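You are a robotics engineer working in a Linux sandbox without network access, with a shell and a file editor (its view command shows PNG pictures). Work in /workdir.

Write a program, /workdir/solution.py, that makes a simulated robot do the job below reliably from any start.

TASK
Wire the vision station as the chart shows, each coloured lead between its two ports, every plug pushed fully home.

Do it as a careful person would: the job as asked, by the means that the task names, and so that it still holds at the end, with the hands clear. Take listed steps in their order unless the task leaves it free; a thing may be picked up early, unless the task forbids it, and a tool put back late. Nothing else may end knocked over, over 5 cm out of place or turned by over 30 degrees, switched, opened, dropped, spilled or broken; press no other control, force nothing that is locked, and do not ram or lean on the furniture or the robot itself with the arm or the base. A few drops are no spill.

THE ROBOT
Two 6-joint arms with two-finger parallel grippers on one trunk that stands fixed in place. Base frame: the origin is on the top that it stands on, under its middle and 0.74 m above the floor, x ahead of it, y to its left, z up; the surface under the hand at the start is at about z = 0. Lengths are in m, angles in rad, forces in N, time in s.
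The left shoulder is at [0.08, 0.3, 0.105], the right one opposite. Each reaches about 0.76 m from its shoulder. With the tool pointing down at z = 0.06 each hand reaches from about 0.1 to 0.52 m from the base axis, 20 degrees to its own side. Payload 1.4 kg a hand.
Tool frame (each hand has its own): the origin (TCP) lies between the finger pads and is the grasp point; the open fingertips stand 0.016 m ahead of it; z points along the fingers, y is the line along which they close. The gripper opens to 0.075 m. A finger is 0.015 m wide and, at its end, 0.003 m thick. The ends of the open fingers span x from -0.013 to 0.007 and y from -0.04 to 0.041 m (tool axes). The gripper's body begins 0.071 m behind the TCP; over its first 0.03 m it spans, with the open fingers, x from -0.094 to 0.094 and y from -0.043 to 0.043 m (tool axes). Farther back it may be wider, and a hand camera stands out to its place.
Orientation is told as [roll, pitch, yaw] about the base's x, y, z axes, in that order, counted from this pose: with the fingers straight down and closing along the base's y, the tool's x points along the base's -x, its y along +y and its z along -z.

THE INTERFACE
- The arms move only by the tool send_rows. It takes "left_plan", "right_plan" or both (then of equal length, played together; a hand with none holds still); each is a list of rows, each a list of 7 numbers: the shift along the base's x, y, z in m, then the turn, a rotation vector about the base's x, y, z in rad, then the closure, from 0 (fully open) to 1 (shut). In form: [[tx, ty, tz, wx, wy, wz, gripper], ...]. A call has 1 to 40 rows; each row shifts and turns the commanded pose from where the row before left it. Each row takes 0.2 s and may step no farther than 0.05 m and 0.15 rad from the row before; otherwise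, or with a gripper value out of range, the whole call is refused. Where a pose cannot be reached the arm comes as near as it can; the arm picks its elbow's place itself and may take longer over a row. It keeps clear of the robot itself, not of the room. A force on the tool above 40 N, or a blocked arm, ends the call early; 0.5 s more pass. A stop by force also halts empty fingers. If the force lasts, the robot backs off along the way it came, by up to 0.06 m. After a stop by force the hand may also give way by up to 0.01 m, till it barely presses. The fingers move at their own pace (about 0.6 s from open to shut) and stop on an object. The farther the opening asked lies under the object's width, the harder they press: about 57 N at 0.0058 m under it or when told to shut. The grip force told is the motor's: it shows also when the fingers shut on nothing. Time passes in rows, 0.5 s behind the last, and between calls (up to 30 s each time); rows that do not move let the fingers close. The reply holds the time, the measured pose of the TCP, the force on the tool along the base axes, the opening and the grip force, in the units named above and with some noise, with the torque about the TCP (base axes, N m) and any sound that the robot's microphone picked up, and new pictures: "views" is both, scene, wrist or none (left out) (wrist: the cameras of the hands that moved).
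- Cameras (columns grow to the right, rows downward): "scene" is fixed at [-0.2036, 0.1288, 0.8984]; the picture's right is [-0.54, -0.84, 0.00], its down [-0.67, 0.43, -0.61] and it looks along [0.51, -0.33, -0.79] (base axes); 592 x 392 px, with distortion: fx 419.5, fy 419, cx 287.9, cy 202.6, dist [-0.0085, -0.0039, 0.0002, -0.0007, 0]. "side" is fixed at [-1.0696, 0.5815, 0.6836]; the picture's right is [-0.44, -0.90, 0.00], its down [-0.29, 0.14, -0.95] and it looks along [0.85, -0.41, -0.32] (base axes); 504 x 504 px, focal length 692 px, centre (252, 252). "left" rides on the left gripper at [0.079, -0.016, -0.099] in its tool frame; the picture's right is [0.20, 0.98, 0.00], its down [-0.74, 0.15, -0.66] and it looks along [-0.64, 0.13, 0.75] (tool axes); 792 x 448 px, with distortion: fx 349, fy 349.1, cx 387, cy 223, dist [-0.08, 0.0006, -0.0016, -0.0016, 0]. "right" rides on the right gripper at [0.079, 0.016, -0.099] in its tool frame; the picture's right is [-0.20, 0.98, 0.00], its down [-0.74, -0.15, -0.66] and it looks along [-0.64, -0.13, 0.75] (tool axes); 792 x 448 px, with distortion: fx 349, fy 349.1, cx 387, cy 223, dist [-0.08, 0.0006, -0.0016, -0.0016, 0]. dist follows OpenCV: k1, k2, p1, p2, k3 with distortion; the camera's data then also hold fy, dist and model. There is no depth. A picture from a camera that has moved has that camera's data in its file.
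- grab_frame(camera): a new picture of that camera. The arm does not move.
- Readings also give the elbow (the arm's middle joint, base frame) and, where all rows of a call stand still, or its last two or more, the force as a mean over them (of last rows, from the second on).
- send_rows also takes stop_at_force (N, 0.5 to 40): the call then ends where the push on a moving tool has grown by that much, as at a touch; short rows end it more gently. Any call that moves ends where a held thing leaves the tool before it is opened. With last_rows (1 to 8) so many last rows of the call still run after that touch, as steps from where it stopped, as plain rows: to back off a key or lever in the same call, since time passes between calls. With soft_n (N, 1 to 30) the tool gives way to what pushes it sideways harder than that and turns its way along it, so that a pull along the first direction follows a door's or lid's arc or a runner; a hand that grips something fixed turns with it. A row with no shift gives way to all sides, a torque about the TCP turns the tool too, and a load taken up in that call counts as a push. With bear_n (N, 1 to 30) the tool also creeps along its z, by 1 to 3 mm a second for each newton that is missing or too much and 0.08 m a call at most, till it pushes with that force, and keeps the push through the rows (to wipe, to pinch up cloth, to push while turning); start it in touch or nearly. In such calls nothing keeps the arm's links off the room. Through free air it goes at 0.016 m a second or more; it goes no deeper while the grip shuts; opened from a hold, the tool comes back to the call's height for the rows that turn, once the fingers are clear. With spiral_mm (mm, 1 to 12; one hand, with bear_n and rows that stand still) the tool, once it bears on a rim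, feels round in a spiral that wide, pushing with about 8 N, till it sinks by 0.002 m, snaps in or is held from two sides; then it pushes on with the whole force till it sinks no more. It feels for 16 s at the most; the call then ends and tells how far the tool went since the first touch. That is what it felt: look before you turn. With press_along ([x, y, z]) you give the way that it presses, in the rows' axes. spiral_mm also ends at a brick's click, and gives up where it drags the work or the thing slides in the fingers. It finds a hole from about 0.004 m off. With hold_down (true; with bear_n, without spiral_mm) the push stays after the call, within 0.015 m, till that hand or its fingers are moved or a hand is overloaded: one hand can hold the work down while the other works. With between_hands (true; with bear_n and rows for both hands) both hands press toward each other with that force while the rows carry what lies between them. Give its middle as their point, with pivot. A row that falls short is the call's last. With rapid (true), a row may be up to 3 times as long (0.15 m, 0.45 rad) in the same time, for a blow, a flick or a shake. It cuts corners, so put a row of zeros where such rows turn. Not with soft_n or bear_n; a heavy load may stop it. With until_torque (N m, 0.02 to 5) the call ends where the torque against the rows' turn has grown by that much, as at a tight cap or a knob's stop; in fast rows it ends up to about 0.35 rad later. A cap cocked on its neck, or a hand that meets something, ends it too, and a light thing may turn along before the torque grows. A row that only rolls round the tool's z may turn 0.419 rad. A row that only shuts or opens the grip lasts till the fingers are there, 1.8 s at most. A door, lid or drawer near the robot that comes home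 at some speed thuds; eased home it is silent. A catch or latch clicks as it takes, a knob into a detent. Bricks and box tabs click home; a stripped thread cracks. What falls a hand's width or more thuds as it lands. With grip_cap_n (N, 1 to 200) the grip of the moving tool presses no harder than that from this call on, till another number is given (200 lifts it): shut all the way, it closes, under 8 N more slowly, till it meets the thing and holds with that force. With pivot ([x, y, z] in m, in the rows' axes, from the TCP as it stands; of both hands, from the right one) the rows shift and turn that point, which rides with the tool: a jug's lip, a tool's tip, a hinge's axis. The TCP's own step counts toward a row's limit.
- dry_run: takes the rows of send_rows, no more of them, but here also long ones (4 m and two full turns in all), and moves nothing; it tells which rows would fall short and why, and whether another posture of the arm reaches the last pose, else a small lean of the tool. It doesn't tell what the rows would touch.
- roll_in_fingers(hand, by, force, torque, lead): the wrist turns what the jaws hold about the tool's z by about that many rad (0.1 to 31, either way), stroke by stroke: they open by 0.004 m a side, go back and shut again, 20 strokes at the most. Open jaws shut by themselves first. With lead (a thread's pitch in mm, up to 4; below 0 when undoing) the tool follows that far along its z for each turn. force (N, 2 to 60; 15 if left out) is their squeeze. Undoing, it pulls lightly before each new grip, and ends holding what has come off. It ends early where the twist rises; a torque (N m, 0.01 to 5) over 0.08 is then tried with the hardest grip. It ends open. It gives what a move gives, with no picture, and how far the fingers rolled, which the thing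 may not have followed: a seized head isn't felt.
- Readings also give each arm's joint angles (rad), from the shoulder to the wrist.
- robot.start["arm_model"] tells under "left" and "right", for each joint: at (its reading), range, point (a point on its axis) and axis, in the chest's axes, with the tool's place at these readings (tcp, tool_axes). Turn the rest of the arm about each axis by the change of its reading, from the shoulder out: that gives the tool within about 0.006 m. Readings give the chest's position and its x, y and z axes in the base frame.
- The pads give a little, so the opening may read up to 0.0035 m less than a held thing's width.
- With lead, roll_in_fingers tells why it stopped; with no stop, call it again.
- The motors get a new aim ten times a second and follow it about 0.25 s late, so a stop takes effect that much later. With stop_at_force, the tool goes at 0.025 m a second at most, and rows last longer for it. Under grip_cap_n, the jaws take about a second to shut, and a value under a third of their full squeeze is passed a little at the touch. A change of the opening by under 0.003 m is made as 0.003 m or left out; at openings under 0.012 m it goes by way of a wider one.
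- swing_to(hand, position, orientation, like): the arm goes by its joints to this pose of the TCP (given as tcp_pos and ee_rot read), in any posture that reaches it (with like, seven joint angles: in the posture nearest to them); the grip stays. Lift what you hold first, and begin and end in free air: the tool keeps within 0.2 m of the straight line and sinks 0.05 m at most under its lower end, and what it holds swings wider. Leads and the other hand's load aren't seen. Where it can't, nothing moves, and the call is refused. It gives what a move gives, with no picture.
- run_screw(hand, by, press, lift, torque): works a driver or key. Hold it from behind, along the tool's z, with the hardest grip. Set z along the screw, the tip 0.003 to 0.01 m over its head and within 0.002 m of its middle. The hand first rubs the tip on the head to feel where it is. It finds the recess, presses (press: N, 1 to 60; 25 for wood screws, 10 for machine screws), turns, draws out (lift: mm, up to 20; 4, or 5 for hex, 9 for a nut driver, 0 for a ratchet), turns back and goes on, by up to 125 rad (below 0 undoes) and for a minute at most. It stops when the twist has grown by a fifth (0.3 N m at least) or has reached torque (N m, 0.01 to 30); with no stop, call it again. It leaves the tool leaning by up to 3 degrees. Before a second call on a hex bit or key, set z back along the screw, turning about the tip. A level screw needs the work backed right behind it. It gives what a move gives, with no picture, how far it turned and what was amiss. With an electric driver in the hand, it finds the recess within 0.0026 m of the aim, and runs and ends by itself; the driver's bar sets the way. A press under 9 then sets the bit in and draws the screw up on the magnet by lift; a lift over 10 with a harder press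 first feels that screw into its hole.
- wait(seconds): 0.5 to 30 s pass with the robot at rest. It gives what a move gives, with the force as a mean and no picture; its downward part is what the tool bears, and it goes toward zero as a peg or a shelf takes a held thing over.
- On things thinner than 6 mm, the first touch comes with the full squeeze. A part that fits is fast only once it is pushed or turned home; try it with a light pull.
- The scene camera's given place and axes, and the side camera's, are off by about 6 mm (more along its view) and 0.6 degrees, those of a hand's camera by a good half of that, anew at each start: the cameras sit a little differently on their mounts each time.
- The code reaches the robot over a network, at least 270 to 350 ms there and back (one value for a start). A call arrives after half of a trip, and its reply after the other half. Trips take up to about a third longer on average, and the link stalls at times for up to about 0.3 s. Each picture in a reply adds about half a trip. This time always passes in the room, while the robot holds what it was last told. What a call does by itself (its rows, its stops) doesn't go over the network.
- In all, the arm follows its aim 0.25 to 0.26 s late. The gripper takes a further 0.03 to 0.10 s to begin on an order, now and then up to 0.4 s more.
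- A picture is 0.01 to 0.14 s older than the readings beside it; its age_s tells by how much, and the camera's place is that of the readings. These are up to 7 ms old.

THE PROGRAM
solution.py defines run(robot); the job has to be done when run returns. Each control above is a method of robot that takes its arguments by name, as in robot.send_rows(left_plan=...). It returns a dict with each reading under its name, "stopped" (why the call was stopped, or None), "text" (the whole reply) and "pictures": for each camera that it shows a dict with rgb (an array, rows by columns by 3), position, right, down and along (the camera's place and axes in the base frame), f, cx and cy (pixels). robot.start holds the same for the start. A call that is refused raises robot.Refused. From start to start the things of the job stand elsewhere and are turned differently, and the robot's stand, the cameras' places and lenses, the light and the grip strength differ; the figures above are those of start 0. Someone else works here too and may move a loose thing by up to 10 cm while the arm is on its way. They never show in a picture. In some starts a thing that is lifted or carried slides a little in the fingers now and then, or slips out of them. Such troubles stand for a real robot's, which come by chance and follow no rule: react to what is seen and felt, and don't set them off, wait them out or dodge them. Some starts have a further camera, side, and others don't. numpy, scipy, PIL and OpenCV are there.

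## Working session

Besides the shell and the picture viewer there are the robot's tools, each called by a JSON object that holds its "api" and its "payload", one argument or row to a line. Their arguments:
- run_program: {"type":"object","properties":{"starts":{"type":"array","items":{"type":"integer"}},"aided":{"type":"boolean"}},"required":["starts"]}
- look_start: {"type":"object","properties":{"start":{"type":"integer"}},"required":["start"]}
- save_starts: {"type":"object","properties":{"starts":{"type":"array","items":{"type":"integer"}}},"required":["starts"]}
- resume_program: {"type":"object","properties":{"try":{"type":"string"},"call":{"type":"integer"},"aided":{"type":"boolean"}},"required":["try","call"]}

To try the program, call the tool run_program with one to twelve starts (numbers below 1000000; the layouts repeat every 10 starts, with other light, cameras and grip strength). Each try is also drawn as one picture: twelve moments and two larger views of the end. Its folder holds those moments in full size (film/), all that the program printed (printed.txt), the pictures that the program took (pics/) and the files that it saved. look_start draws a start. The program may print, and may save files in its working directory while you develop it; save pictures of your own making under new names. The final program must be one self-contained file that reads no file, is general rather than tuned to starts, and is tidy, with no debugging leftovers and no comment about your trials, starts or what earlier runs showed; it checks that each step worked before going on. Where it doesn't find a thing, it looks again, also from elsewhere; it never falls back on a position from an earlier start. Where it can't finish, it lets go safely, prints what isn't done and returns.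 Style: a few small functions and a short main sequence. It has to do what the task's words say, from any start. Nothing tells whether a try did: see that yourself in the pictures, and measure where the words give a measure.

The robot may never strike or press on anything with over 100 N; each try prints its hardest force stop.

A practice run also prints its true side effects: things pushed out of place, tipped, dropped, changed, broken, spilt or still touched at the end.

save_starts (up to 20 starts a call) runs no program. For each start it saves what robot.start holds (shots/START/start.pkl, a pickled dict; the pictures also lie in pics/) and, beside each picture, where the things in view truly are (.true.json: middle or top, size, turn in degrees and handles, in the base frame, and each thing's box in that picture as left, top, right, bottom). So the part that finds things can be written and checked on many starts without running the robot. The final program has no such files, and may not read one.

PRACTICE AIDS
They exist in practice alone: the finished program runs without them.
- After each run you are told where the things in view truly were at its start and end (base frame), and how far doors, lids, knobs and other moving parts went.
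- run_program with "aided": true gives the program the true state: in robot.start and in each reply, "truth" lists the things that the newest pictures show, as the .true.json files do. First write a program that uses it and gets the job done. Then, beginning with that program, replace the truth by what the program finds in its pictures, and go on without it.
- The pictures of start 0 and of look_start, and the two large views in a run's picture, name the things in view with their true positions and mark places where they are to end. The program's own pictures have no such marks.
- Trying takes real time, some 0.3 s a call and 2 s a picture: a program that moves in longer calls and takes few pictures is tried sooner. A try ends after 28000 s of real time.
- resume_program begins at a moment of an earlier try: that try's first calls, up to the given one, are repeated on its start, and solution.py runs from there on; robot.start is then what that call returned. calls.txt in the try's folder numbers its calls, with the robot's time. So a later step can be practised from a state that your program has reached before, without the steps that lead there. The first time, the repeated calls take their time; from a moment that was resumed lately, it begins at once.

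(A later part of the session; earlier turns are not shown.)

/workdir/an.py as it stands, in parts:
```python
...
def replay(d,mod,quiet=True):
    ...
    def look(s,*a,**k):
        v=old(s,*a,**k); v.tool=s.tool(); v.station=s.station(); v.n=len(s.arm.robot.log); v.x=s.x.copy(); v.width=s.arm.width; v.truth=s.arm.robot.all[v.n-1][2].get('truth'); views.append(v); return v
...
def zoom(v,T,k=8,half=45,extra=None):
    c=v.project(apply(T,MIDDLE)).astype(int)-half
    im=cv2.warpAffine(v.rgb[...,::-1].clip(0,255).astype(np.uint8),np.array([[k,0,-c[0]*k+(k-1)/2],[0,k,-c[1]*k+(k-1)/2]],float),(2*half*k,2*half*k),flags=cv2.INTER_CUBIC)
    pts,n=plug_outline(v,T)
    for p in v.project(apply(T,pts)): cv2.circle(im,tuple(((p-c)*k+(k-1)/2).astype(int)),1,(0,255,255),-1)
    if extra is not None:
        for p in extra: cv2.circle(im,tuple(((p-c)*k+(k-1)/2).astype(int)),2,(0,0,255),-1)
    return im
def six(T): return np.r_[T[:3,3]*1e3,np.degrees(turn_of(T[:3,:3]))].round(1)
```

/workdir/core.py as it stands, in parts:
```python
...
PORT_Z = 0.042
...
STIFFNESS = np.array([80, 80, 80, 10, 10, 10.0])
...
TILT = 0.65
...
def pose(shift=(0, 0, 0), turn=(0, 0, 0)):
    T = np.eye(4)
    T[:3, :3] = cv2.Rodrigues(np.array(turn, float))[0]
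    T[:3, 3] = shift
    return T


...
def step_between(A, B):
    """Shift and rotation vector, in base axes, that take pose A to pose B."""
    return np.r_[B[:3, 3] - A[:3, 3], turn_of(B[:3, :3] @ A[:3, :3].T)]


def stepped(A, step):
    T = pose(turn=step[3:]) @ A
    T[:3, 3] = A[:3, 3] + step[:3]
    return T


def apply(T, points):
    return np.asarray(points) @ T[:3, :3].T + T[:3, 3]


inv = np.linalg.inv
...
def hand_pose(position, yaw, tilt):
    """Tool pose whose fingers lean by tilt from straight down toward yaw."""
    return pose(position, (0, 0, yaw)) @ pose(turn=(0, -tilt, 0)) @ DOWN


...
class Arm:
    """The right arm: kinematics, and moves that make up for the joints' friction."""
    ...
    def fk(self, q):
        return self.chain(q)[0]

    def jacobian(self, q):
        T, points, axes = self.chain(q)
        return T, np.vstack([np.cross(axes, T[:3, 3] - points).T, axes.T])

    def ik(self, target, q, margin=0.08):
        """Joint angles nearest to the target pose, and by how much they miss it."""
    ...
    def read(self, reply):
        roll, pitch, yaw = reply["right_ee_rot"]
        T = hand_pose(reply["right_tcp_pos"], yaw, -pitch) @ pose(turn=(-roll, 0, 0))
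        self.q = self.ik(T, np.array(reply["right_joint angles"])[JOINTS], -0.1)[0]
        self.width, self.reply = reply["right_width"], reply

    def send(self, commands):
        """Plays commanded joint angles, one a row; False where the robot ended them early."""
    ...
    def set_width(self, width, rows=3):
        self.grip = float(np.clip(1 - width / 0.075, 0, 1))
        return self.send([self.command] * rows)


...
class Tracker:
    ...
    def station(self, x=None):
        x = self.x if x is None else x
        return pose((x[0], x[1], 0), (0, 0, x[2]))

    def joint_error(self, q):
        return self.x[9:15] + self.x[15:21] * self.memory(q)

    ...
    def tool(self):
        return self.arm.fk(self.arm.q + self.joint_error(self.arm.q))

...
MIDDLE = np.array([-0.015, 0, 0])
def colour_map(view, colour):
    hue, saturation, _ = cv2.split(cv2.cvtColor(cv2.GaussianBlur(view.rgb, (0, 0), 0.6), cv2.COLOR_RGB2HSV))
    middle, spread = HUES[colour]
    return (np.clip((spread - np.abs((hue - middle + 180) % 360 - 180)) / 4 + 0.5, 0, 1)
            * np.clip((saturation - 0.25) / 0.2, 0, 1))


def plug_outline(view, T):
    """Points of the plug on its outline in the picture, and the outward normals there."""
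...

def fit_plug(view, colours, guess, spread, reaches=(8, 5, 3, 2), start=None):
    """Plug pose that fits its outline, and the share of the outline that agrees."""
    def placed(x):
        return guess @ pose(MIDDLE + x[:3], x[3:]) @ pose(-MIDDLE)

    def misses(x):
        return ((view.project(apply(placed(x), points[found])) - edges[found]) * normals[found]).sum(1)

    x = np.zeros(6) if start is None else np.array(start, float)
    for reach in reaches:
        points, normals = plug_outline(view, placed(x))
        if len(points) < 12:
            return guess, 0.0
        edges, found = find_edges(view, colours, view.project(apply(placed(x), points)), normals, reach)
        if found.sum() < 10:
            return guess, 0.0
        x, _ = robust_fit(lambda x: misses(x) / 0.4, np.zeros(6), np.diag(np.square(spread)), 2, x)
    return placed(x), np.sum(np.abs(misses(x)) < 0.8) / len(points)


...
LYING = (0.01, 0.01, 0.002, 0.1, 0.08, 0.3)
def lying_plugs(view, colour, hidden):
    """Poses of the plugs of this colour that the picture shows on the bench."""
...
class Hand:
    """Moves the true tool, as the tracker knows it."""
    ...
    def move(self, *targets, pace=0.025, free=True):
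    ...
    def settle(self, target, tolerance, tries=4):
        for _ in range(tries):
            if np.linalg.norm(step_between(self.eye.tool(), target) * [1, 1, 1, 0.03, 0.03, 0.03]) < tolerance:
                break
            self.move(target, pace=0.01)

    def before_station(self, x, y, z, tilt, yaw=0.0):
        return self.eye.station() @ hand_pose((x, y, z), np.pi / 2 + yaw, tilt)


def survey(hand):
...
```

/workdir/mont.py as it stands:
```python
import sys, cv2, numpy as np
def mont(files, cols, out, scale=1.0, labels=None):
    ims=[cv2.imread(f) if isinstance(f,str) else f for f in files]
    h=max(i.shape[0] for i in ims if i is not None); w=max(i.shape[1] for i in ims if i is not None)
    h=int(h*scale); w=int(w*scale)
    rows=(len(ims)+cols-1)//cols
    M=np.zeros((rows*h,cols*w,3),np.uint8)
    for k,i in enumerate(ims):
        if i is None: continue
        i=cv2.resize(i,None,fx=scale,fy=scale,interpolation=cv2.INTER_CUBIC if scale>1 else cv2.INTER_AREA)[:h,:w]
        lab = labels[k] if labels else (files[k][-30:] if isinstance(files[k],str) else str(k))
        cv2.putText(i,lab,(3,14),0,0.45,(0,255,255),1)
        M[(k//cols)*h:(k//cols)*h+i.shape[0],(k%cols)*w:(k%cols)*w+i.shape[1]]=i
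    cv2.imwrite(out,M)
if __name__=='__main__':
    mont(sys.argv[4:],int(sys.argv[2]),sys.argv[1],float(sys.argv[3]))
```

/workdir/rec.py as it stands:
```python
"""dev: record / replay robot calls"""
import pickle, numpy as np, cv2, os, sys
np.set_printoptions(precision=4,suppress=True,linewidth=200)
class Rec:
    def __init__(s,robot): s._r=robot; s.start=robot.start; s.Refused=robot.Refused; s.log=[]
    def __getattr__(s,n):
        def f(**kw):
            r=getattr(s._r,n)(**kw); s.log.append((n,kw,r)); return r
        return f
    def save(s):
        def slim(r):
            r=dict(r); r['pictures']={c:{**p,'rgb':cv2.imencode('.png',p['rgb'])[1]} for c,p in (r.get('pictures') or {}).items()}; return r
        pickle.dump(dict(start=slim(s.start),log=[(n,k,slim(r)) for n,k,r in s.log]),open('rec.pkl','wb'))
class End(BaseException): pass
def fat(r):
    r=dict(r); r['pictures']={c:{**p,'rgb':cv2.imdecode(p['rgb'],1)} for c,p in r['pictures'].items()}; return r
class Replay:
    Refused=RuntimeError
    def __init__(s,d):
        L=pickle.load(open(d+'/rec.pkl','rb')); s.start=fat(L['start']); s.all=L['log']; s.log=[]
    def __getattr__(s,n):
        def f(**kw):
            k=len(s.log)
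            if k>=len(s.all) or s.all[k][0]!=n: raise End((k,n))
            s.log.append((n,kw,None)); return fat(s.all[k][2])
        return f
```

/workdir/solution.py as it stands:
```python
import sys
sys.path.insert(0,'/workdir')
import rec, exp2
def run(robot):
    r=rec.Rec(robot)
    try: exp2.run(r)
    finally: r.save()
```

View /workdir/tmp/m.png

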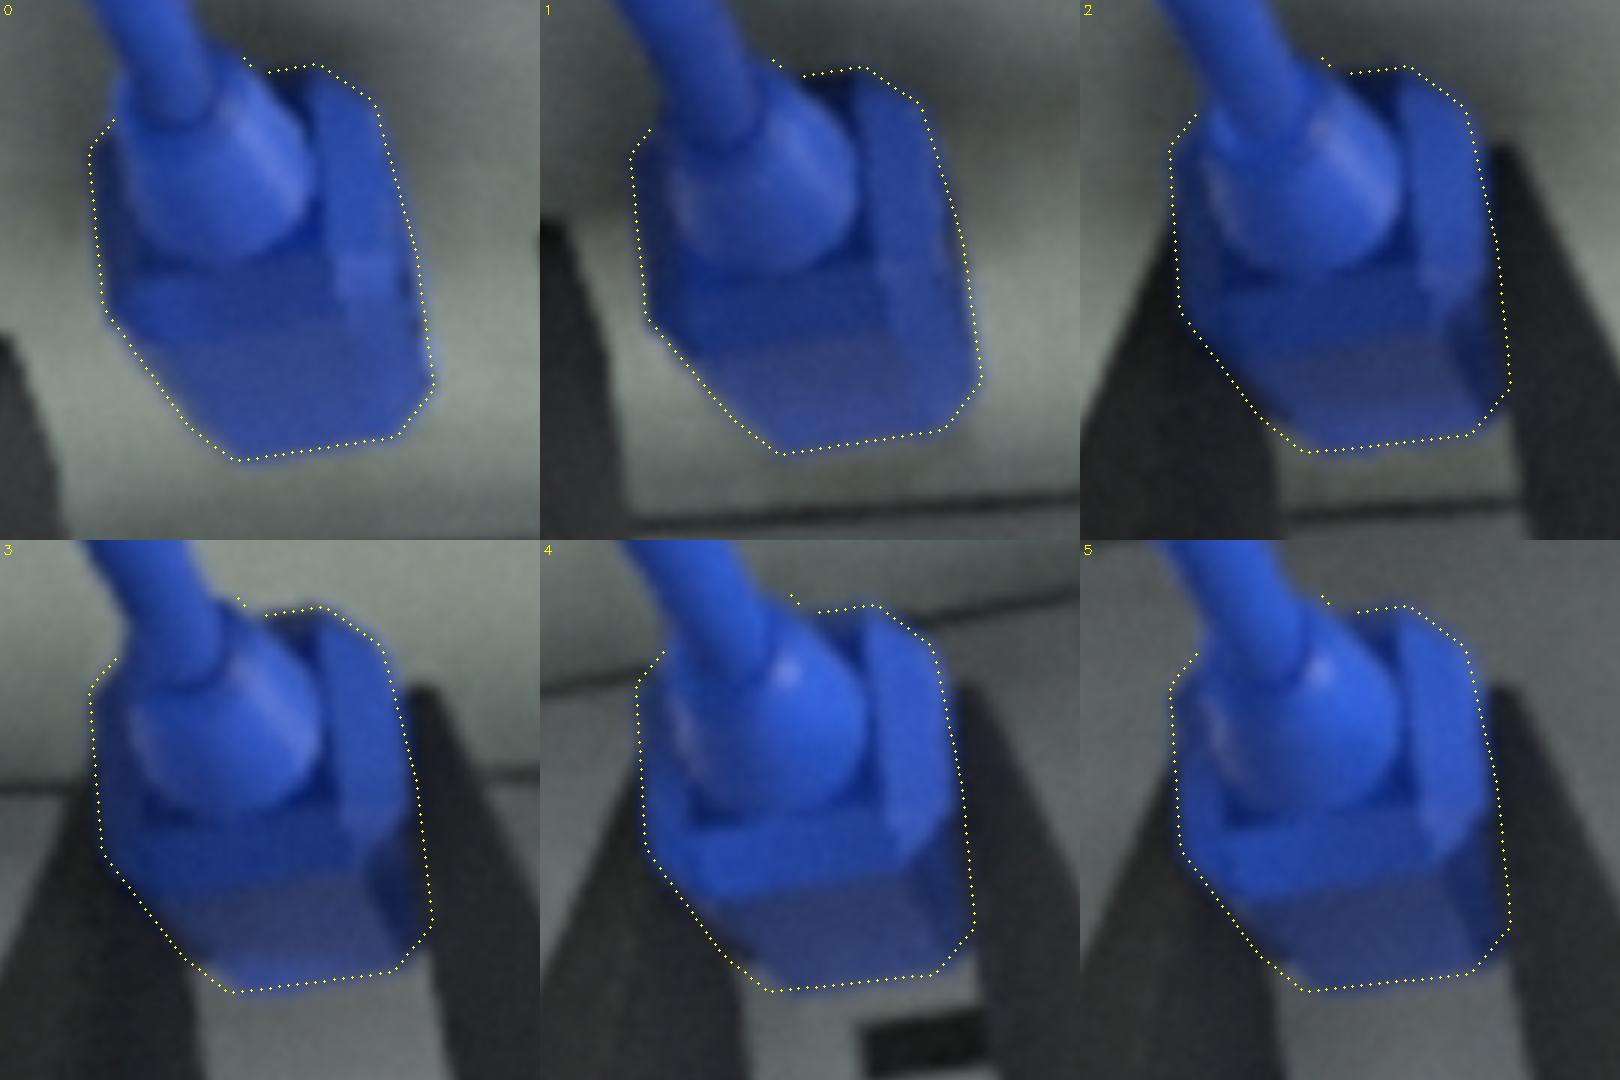

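```bash
cd /workdir && python3 - <<'EOF'
s=open('core.py').read()
s=s.replace('''def fit_plug(view, colours, guess, spread, reaches=(8, 5, 3, 2), start=None):''','''def fit_plug(view, colours, guess, spread, reaches=(8, 5, 3, 2), start=None, held=False):''')
s=s.replace('''        points, normals = plug_outline(view, placed(x))
        if len(points) < 12:''','''        points, normals = plug_outline(view, placed(x))
        if held:
            clear = (np.abs(points[:, 1]) < 0.006) | (points[:, 0] < -0.0265)
            points, normals = points[clear], normals[clear]
        if len(points) < 12:''')
open('core.py','w').write(s)
EOF
cat > exp3.py <<'EOF'
from core import *
import core
from an import six
def show(T): return (apply(T,[-0.016,0,0]),round(np.degrees(np.arctan2(T[1,0],T[0,0]))-90,1),np.degrees(T[2,:2]).round(1))
def flat(T):
    m=apply(T,MIDDLE); return pose((m[0],m[1],0.008),(0,0,np.arctan2(T[1,0],T[0,0])))@pose(-MIDDLE)
HELD=(0.003,0.001,0.003,0.012,0.14,0.012)
def run(robot):
    hand=Hand(robot);eye=hand.eye;arm=hand.arm
    survey(hand)
    hand.move(hand.before_station(0.05,-0.15,0.14,0.1,0)); v=eye.look()
    c='blue'
    port=apply(eye.station(),[0.017,0,0.042])
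    P=min(lying_plugs(v,c,np.zeros(v.grey.shape,bool)),key=lambda T:np.linalg.norm(T[:3,3]-port))
    G=hand_pose((-0.02,0,0.010),0,TILT)
    hand.move(pose((0,0,0.04))@flat(P)@G); arm.set_width(0.034); v=eye.look()
    P,q=fit_plug(v,colour_map(v,c),flat(P),LYING); print(show(P),q)
    tgt=flat(P)@G
    hand.move(pose((0,0,0.008))@tgt,pace=0.01); hand.settle(pose((0,0,0.008))@tgt,0.001)
    hand.move(tgt,pace=0.004,free=False)
    arm.set_width(0,5)
    hand.move(pose((0,0,0.034))@tgt,pace=0.01)
    def sock(y): return eye.station()@pose((0.017,y,PORT_Z),(0,0,np.pi/2))
    H=inv(G)
    def see(tag):
        nonlocal H
        v=eye.look()
        T,q=fit_plug(v,colour_map(v,c),eye.tool()@inv(G),HELD,held=True); H=inv(eye.tool())@T
        f=np.array(arm.reply['right_wrist_force'])@sock(0)[:3,:3]
        print(len(robot.log),tag,'seen',eye.seen,round(q,2),'inhand',six(G@H),'sock',six(inv(sock(0))@T),'F',f.round(1),arm.width,arm.reply.get('sound'),[l for l in arm.reply['text'].split('\n') if 'sound' in l or 'click' in l])
    hand.move(sock(-0.035)@G,pace=0.015); see('far')
    for y in (-0.025,-0.018,-0.013,-0.012):
        hand.move(sock(y)@inv(H),pace=0.005)
        print('   ',six(inv(sock(0))@eye.tool()@H))
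        for k in range(3):
            e=inv(sock(y))@eye.tool()@H
            if np.hypot(*e[1:3,3])<0.0004: break
            hand.move(sock(y)@inv(H),pace=0.005);print('   ',six(inv(sock(0))@eye.tool()@H))
        see(y)
    for y in (-0.010,-0.008,-0.006,-0.003,0):
        hand.move(sock(y)@inv(H),pace=0.005,free=False); see(y)
    base=arm.command.copy()
    for F in (2,4,7,10,14,18,22,26):
        T,J=arm.jacobian(arm.q+eye.joint_error(arm.q))
        f=sock(0)[:3,0]*F; r=(T@H)[:3,3]-T[:3,3]
        ok=arm.send([base+J.T@np.r_[f,np.cross(r,f)]/STIFFNESS]*3); see(('F',F,ok))
        if not ok: break
    arm.send([(base+arm.command)/2,base,base]); see('relaxed')
    arm.set_width(0.026); see('open')
    hand.move(pose((0,0,0.03))@eye.tool(),pace=0.01); v=eye.look()
    T,q=fit_plug(v,colour_map(v,c),sock(0),(0.005,0.002,0.002,0.05,0.05,0.05)); print(q,six(inv(sock(0))@T))
    hand.move(hand.before_station(0.03,-0.06,0.14,0.1,0)); v=eye.look()
    T,q=fit_plug(v,colour_map(v,c),sock(0),(0.005,0.002,0.002,0.05,0.05,0.05)); print(q,six(inv(sock(0))@T))
EOF
sed -i 's/exp2/exp3/g' solution.py
```

```text
(no output)
```

{"api": "run_program", "payload": {
  "starts": [0],
  "aided": true
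}}

```text
start 0: the program ran to its end; ended at 98 s after 76 calls; force stops 0; side effects: none; picture: runs/006_start0/film.png
truly, at the start (base frame, m): green lead middle [0.198, -0.113, 0.004]; green plug middle [0.287, -0.18, 0.008], turned -81.0 degrees; green plug middle [0.26, -0.022, 0.008], turned -81.0 degrees; red lead middle [0.113, 0.071, 0.004]; red plug middle [0.205, 0.012, 0.008], turned -75.0 degrees; red plug middle [0.165, 0.167, 0.008], turned -75.0 degrees; yellow lead middle [0.563, -0.522, 0.004]; yellow plug middle [0.517, -0.423, 0.008], turned -22.0 degrees; yellow plug middle [0.665, -0.483, 0.008], turned -22.0 degrees; blue lead middle [0.425, -0.33, 0.004]; blue plug middle [0.379, -0.231, 0.008], turned -22.0 degrees; blue plug middle [0.527, -0.292, 0.008], turned -22.0 degrees; wiring chart middle [0.617, -0.042, 0.191], turned -55.0 degrees; leaflet middle [0.821, 0.284, 0.133], turned 135.0 degrees
truly, at the end (base frame, m): green lead middle [0.198, -0.113, 0.004]; green plug middle [0.287, -0.18, 0.008], turned -81.0 degrees; green plug middle [0.26, -0.022, 0.008], turned -81.0 degrees; red lead middle [0.113, 0.071, 0.004]; red plug middle [0.205, 0.012, 0.008], turned -75.0 degrees; red plug middle [0.165, 0.167, 0.008], turned -75.0 degrees; yellow lead middle [0.563, -0.522, 0.004]; yellow plug middle [0.517, -0.423, 0.008], turned -22.0 degrees; yellow plug middle [0.665, -0.483, 0.008], turned -22.0 degrees; blue lead middle [0.411, -0.264, 0.018]; blue plug middle [0.409, -0.153, 0.042], turned -45.0 degrees; blue plug middle [0.523, -0.285, 0.008], turned -56.0 degrees; wiring chart middle [0.617, -0.042, 0.191], turned -55.0 degrees; leaflet middle [0.821, 0.284, 0.133], turned 135.0 degrees
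2.1  -0.5  -0.4  -0.1   0.1  -0. ]
    [-11.7   1.2  -0.    0.4  -0.1   0.2]
42 -0.012 seen 22 0.93 inhand [-0.7  0.8 -0.2  1.  -0.9  0.2] sock [-11.5   2.2  -0.8  -0.3   0.7   0.2] F [ 1.3 -0.1 -0.9] 0.0161 None []
44 -0.01 seen 22 0.93 inhand [-0.6  0.8 -0.2  1.1 -1.   0.2] sock [-9.4  1.7  0.2 -0.3 -0.   0.2] F [-0.9  1.3  0.3] 0.0161 None []
46 -0.008 seen 22 0.95 inhand [-0.3  0.7 -0.3  1.  -1.2  0.3] sock [-7.8  1.4  0.1 -0.1  0.   0.2] F [-2.4  1.1 -0.3] 0.0161 None []
48 -0.006 seen 22 0.93 inhand [-0.8  0.8 -0.1  1.  -0.8  0.1] sock [-7.2  0.7  0.2 -0.1  0.4  0. ] F [-3.4  1.7  1.2] 0.0161 None []
50 -0.003 seen 22 0.93 inhand [-0.5  0.8 -0.2  1.  -1.1  0.3] sock [-6.8  0.8  0.1  0.   0.2 -0.1] F [-4.   0.1  1. ] 0.0161 None []
52 0 seen 21 0.97 inhand [-0.9  0.8 -0.1  1.  -0.8  0.2] sock [-6.1  0.4  0.3  0.2  1.  -0.2] F [-7.1  2.1  3.7] 0.0161 None []
54 ('F', 2, True) seen 21 0.97 inhand [-1.   0.8 -0.1  1.  -0.9  0.2] sock [-6.1  0.3  0.4  0.2  0.9 -0.3] F [-6.5  0.8  1.1] 0.0161 None []
56 ('F', 4, True) seen 21 0.97 inhand [-0.7  0.8 -0.1  1.  -0.9  0.1] sock [-5.1  0.1  0.3  0.4  0.9 -0.4] F [-6.4  1.1  0.9] 0.0161 None []
58 ('F', 7, True) seen 20 0.95 inhand [-1.   0.8 -0.1  0.8 -0.8  0.1] sock [-4.7  0.1  0.4  0.1  1.  -0.5] F [-9.8  0.6  1.5] 0.0161 None []
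60 ('F', 10, True) seen 20 0.97 inhand [-1.1  0.8 -0.   0.7 -0.7 -0. ] sock [-4.  -0.1  0.4  0.   0.9 -0.5] F [-13.3   1.5   1. ] 0.0161 None []
62 ('F', 14, True) seen 19 0.95 inhand [-0.6  0.6 -0.1  0.2 -1.1 -0.1] sock [ 0.9 -0.3  0.1 -0.4 -0.3 -0.3] F [-17.    0.3  -1.1] 0.0161 None []
64 ('F', 18, True) seen 19 0.95 inhand [-0.6  0.6 -0.1  0.4 -1.2 -0.2] sock [ 0.8 -0.4  0.2 -0.2 -0.4 -0.3] F [-20.6   0.1   0.1] 0.0161 None []
66 ('F', 22, True) seen 19 0.97 inhand [-0.8  0.7 -0.1  0.4 -0.9  0.1] sock [ 0.7 -0.1  0.2 -0.2 -0.2 -0.1] F [-24.1   1.2  -0.5] 0.0161 None []
move ended early: stopped in row 3 (right hand): the arm was blocked; the commanded pose is now the measured one
68 ('F', 26, False) seen 19 0.95 inhand [-0.4  0.5 -0.2  0.6 -1.2 -0.2] sock [ 0.8 -0.4  0.1 -0.3 -0.2 -0.3] F [ 2.  -0.6 -3.8] 0.0161 None []
70 relaxed seen 19 0.93 inhand [-0.6  0.5 -0.1  0.4 -1.2 -0.3] sock [ 0.8 -0.4  0.1 -0.5 -0.1 -0.4] F [-2.5  0.4 -0.5] 0.0161 None []
72 open seen 18 0.61 inhand [ 0.8  1.3 -3.5  0.1  2.1  0.3] sock [ 5.2 -1.2 -1.3 -1.2  2.4  0.2] F [-4.   1.3  0.1] 0.026 None []
0.9710144927536232 [-0.2 -0.1  0.4  0.1  1.3 -0.6]
0.9795918367346939 [-2.1 -0.1  2.4 -0.9  5.1 -0.3]
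```

```bash
cd /workdir && cat runs/006_start0/printed.txt | cut -c1-250
```

```text
(array([ 0.3713, -0.2341,  0.0073]), np.float64(-22.9), array([0.3, 0.9])) 0.9640287769784173
25 far seen 21 0.75 inhand [-0.7  1.1 -0.   1.7 -1.6  1. ] sock [-35.8  -0.5  -0.9   1.4  -1.1   0.9] F [ 0.3 -1.6  0. ] 0.0161 None []
    [-26.    1.   -0.4   0.4   0.   -0. ]
    [-23.5  -0.7   0.8  -0.2  -0.2   0.1]
    [-25.4  -0.5  -0.    0.    0.   -0.2]
    [-24.8   0.4  -0.3  -0.1   0.1  -0.1]
30 -0.025 seen 22 0.83 inhand [-0.6  1.   0.   1.8 -1.8  0.8] sock [-24.8   0.2  -0.    0.   -0.2  -0.2] F [-0.9 -0.1 -0.8] 0.0161 None []
    [-19.6  -0.4  -0.3   0.2   0.1  -0.2]
    [-17.2  -0.9   1.2  -0.2  -0.2   0. ]
    [-18.6  -0.6   0.3   0.1  -0.1  -0.1]
    [-17.9  -0.2   0.2  -0.1   0.    0. ]
35 -0.018 seen 21 0.82 inhand [-1.7  1.5  1.3  1.1 -3.3  1.4] sock [-19.    0.    1.6  -0.9  -1.5   0.6] F [-0.8  0.2  0. ] 0.0161 None []
    [-12.8   0.    0.2  -0.   -0.2   0.1]
37 -0.013 seen 21 0.8 inhand [-0.4  0.8 -0.1  1.6 -1.6  0.4] sock [-11.7  -1.2  -1.2   0.5   1.5  -1. ] F [-1.8  0.4 -1.6] 0.0161 None []
    [-12.6  -1.1  -0.4  -0.1   0.2  -0.4]
    [-11.9   0.4  -0.4  -0.1   0.2  -0.2]
    [-12.1  -0.5  -0.4  -0.1   0.1  -0. ]
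    [-11.7   1.2  -0.    0.4  -0.1   0.2]
42 -0.012 seen 22 0.93 inhand [-0.7  0.8 -0.2  1.  -0.9  0.2] sock [-11.5   2.2  -0.8  -0.3   0.7   0.2] F [ 1.3 -0.1 -0.9] 0.0161 None []
44 -0.01 seen 22 0.93 inhand [-0.6  0.8 -0.2  1.1 -1.   0.2] sock [-9.4  1.7  0.2 -0.3 -0.   0.2] F [-0.9  1.3  0.3] 0.0161 None []
46 -0.008 seen 22 0.95 inhand [-0.3  0.7 -0.3  1.  -1.2  0.3] sock [-7.8  1.4  0.1 -0.1  0.   0.2] F [-2.4  1.1 -0.3] 0.0161 None []
48 -0.006 seen 22 0.93 inhand [-0.8  0.8 -0.1  1.  -0.8  0.1] sock [-7.2  0.7  0.2 -0.1  0.4  0. ] F [-3.4  1.7  1.2] 0.0161 None []
50 -0.003 seen 22 0.93 inhand [-0.5  0.8 -0.2  1.  -1.1  0.3] sock [-6.8  0.8  0.1  0.   0.2 -0.1] F [-4.   0.1  1. ] 0.0161 None []
52 0 seen 21 0.97 inhand [-0.9  0.8 -0.1  1.  -0.8  0.2] sock [-6.1  0.4  0.3  0.2  1.  -0.2] F [-7.1  2.1  3.7] 0.0161 None []
54 ('F', 2, True) seen 21 0.97 inhand [-1.   0.8 -0.1  1.  -0.9  0.2] sock [-6.1  0.3  0.4  0.2  0.9 -0.3] F [-6.5  0.8  1.1] 0.0161 None []
56 ('F', 4, True) seen 21 0.97 inhand [-0.7  0.8 -0.1  1.  -0.9  0.1] sock [-5.1  0.1  0.3  0.4  0.9 -0.4] F [-6.4  1.1  0.9] 0.0161 None []
58 ('F', 7, True) seen 20 0.95 inhand [-1.   0.8 -0.1  0.8 -0.8  0.1] sock [-4.7  0.1  0.4  0.1  1.  -0.5] F [-9.8  0.6  1.5] 0.0161 None []
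60 ('F', 10, True) seen 20 0.97 inhand [-1.1  0.8 -0.   0.7 -0.7 -0. ] sock [-4.  -0.1  0.4  0.   0.9 -0.5] F [-13.3   1.5   1. ] 0.0161 None []
62 ('F', 14, True) seen 19 0.95 inhand [-0.6  0.6 -0.1  0.2 -1.1 -0.1] sock [ 0.9 -0.3  0.1 -0.4 -0.3 -0.3] F [-17.    0.3  -1.1] 0.0161 None []
64 ('F', 18, True) seen 19 0.95 inhand [-0.6  0.6 -0.1  0.4 -1.2 -0.2] sock [ 0.8 -0.4  0.2 -0.2 -0.4 -0.3] F [-20.6   0.1   0.1] 0.0161 None []
66 ('F', 22, True) seen 19 0.97 inhand [-0.8  0.7 -0.1  0.4 -0.9  0.1] sock [ 0.7 -0.1  0.2 -0.2 -0.2 -0.1] F [-24.1   1.2  -0.5] 0.0161 None []
move ended early: stopped in row 3 (right hand): the arm was blocked; the commanded pose is now the measured one
68 ('F', 26, False) seen 19 0.95 inhand [-0.4  0.5 -0.2  0.6 -1.2 -0.2] sock [ 0.8 -0.4  0.1 -0.3 -0.2 -0.3] F [ 2.  -0.6 -3.8] 0.0161 None []
70 relaxed seen 19 0.93 inhand [-0.6  0.5 -0.1  0.4 -1.2 -0.3] sock [ 0.8 -0.4  0.1 -0.5 -0.1 -0.4] F [-2.5  0.4 -0.5] 0.0161 None []
72 open seen 18 0.61 inhand [ 0.8  1.3 -3.5  0.1  2.1  0.3] sock [ 5.2 -1.2 -1.3 -1.2  2.4  0.2] F [-4.   1.3  0.1] 0.026 None []
0.9710144927536232 [-0.2 -0.1  0.4  0.1  1.3 -0.6]
0.9795918367346939 [-2.1 -0.1  2.4 -0.9  5.1 -0.3]
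```

```bash
cd /workdir
cat > tmp/a2.py <<'EOF'
import sys; sys.path.insert(0,'/workdir')
from an import *
r=rec.Replay('runs/006_start0')
arm=Arm(r); C=arm.fk(arm.q)
for k,(n,kw,rep) in enumerate(r.all):
    if n=='send_rows':
        for row in kw['right_plan']: C=stepped(C,np.array(row[:6]))
        arm.read(rep)
        if 48<=k<=68: print(k,step_between(arm.fk(arm.q),C),np.linalg.norm(step_between(arm.fk(arm.q),C)[:3]),arm.ik(C,arm.q)[0]-arm.q,rep['right_torque'],[x for x in rep if not x.startswith(('left','right','chest'))],rep['clock'])
print(r.all[60][2]['text']);print(r.all[66][2]['text'])
EOF
python3 tmp/a2.py;  ls runs/006_start0/pics/*right.png | tail -8 | sed -n '1p;6,8p' | xargs python3 mont.py tmp/m.png 2 1.0
```

```text
48 [ 0.0091  0.0042  0.0024  0.0176 -0.0169  0.0029] 0.01027921737104767 [-0.0026  0.0199 -0.02   -0.0221 -0.0125  0.0022] [0.04, 0.01, 0.01] ['stopped', 'text', 'clock', 'truth', 'pictures'] 67.6
50 [ 0.0105  0.0046  0.0021  0.0094 -0.0255 -0.0023] 0.011636161978375838 [ 0.0033  0.0209 -0.0187 -0.0308  0.0027  0.0053] [0.05, -0.08, 0.09] ['stopped', 'text', 'clock', 'truth', 'pictures'] 69.7
52 [ 0.0193  0.011   0.0097  0.0346 -0.0697  0.0092] 0.02418844250726447 [ 0.0062  0.0186 -0.0234 -0.0734 -0.01    0.0039] [0.03, -0.05, 0.06] ['stopped', 'text', 'clock', 'truth', 'pictures'] 71.9
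54 [ 0.0274  0.0171  0.0178  0.059  -0.1146  0.0215] 0.03683188159603633 [ 0.0091  0.0148 -0.0264 -0.1164 -0.0224  0.0018] [-0.02, 0.09, 0.04] ['stopped', 'text', 'clock', 'truth', 'pictures'] 74.1
56 [ 0.0389  0.0261  0.0317  0.0963 -0.1787  0.0406] 0.056570312992618596 [ 0.0124  0.0105 -0.0366 -0.1742 -0.0429 -0.0005] [0.0, 0.11, 0.06] ['stopped', 'text', 'clock', 'truth', 'pictures'] 76.2
58 [ 0.0489  0.0353  0.0462  0.1313 -0.2418  0.0558] 0.0759913805546979 [ 0.0192  0.0058 -0.0447 -0.2337 -0.0573  0.0032] [-0.06, 0.11, 0.02] ['stopped', 'text', 'clock', 'truth', 'pictures'] 78.4
60 [ 0.0589  0.0447  0.0673  0.1688 -0.3179  0.079 ] 0.09995320568015711 [ 0.0244 -0.0025 -0.0601 -0.2936 -0.0759  0.0002] [0.01, 0.0, 0.1] ['stopped', 'text', 'clock', 'heard', 'truth', 'pictures'] 80.6
62 [ 0.0696  0.056   0.0891  0.2142 -0.4027  0.1033] 0.1261572183708216 [ 0.0319 -0.0054 -0.0727 -0.3745 -0.0969  0.0027] [0.03, -0.06, 0.07] ['stopped', 'text', 'clock', 'truth', 'pictures'] 82.7
64 [ 0.0786  0.0663  0.1132  0.2591 -0.4882  0.135 ] 0.1528895976883467 [ 0.0359 -0.0072 -0.0896 -0.4507 -0.1246 -0.0011] [0.02, -0.05, 0.06] ['stopped', 'text', 'clock', 'truth', 'pictures'] 84.8
66 [ 0.0888  0.0805  0.141   0.3223 -0.5926  0.1725] 0.18507604001901679 [ 0.0439 -0.0113 -0.1027 -0.5557 -0.1604  0.004 ] [-0.12, 0.1, 0.03] ['stopped', 'text', 'clock', 'stops so far', 'stopped in row 3 (right hand)', 'truth', 'pictures'] 87.1
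68 [ 0.0943  0.0811  0.1429  0.3207 -0.6099  0.1695] 0.1894519743425091 [ 0.0432  0.003  -0.1129 -0.5743 -0.1544  0.0008] [-0.03, -0.05, 0.05] ['stopped', 'text', 'clock', 'stops so far', 'truth', 'pictures'] 89.3
clock: 80.6
left_tcp_pos: [0.3977, 0.2935, 0.1149]
left_ee_rot: [-0.014, 0.011, 0.0]
left_wrist_force: [-0.5, 0.3, 0.8]
left_mean force: [0.06, 0.06, 0.22]
left_torque: [0.02, 0.02, -0.02]
left_width: 0.0749
left_finger_force: 0.0
left_joint angles: [0.012, 0.438, 0.0, 1.33, 1.384, 1.557, 0.012]
left_elbow: [0.1921, 0.298, 0.3439]
right_tcp_pos: [0.4076, -0.1495, 0.0591]
right_ee_rot: [-0.018, -0.679, 0.818]
right_wrist_force: [-12.3, -11.8, -1.1]
right_mean force: [-12.23, -10.89, -1.1]
right_torque: [0.01, 0.0, 0.1]
right_width: 0.0161
right_finger_force: 56.8
right_joint angles: [0.328, 0.061, 0.0, 2.124, 0.33, 1.288, -0.393]
right_elbow: [0.0939, -0.2878, 0.369]
right joints allow a turn about the tool's z of: [2.443, -1.571]
chest position: [-0.0001, 0.0001, 0.1048]
chest axes: [[1.0, 0.0, 0.0], [0.0, 1.0, 0.0], [0.0, 0.0, 1.0]]
heard: snap
clock: 87.1
left_tcp_pos: [0.3977, 0.2934, 0.1149]
left_ee_rot: [-0.014, 0.011, 0.0]
left_wrist_force: [-0.2, 0.9, -1.6]
left_mean force: [0.27, -0.23, -0.09]
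left_torque: [0.03, -0.03, -0.01]
left_width: 0.0749
left_finger_force: 0.0
left_joint angles: [0.012, 0.438, 0.0, 1.33, 1.384, 1.557, 0.012]
left_elbow: [0.1921, 0.298, 0.3439]
right_tcp_pos: [0.4053, -0.1516, 0.0575]
right_ee_rot: [-0.021, -0.662, 0.818]
right_wrist_force: [1.8, 1.0, -3.8]
right_mean force: [-19.43, -18.97, -1.44]
right_torque: [-0.12, 0.1, 0.03]
right_width: 0.0161
right_finger_force: 56.4
right_joint angles: [0.33, 0.061, 0.0, 2.124, 0.346, 1.297, -0.394]
right_elbow: [0.0939, -0.2878, 0.369]
right joints allow a turn about the tool's z of: [2.443, -1.571]
chest position: [-0.0001, 0.0002, 0.1048]
chest axes: [[1.0, 0.0001, -0.0001], [-0.0001, 1.0, 0.0], [0.0001, 0.0, 1.0]]
stops so far: 1
stopped in row 3 (right hand): the arm was blocked; the commanded pose is now the measured one
```

View /workdir/tmp/m.png

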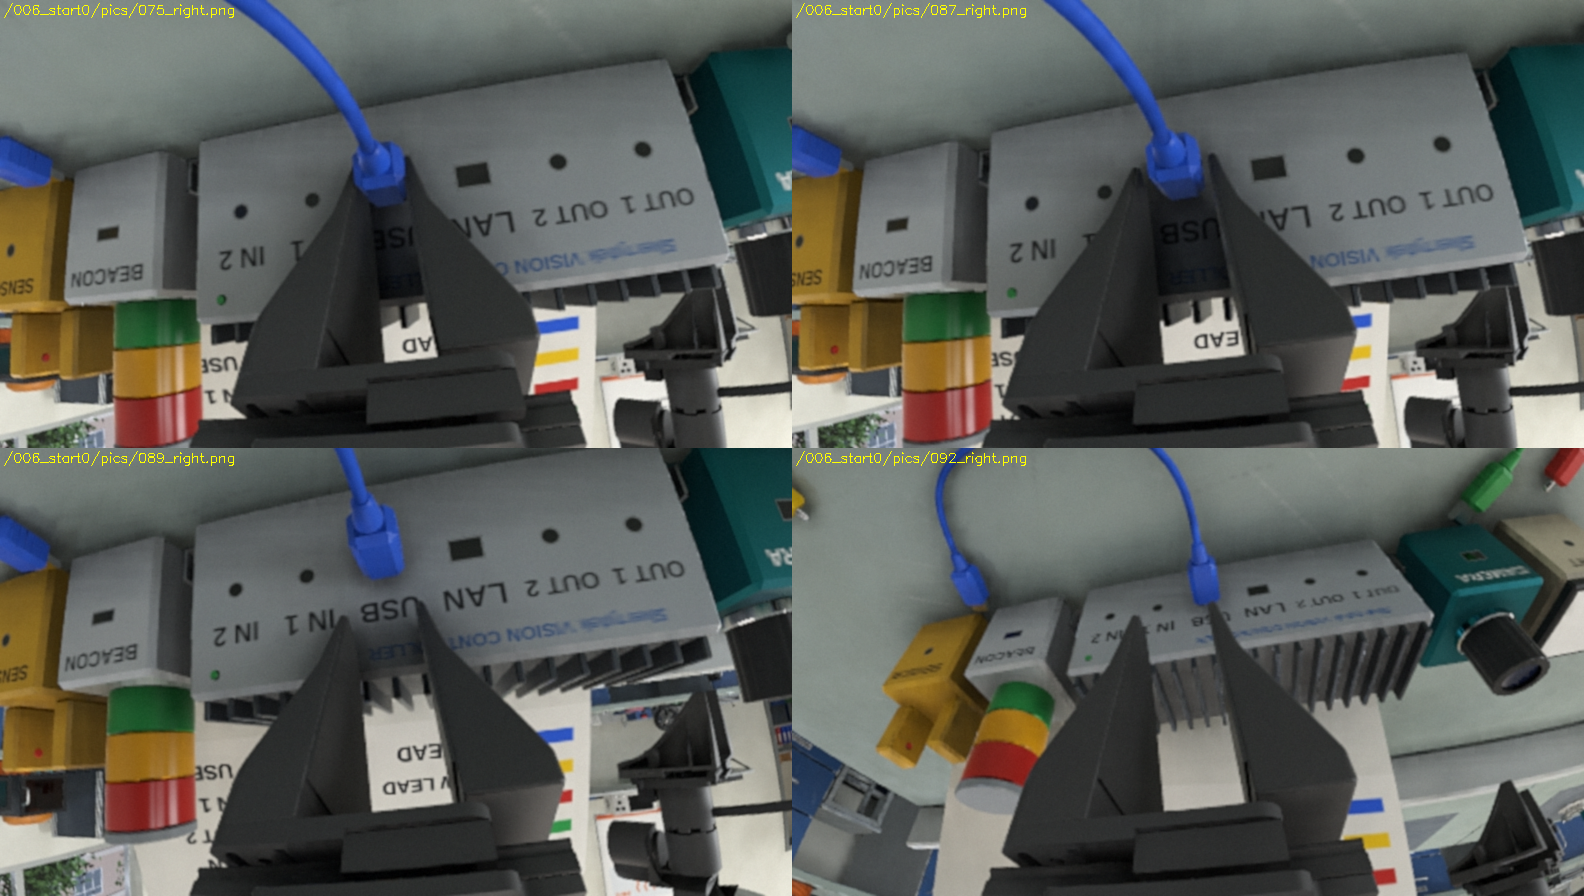

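```bash
cd /workdir
cat > exp4.py <<'EOF'
from core import *
def run(robot):
    hand=Hand(robot);eye=hand.eye;arm=hand.arm
    survey(hand); print('ST',list(eye.x[:3].round(4)),len(eye.marks))
    for x,y,z,t,yaw in ((0.22,-0.12,0.14,0.1,-0.3),(0.0,-0.12,0.14,0.0,0),(-0.2,-0.1,0.14,0.1,0.3)):
        hand.move(hand.before_station(x,y,z,t,yaw)); v=eye.look(); print(eye.seen)
EOF
sed -i 's/exp3/exp4/g' solution.py
```

```text
(no output)
```

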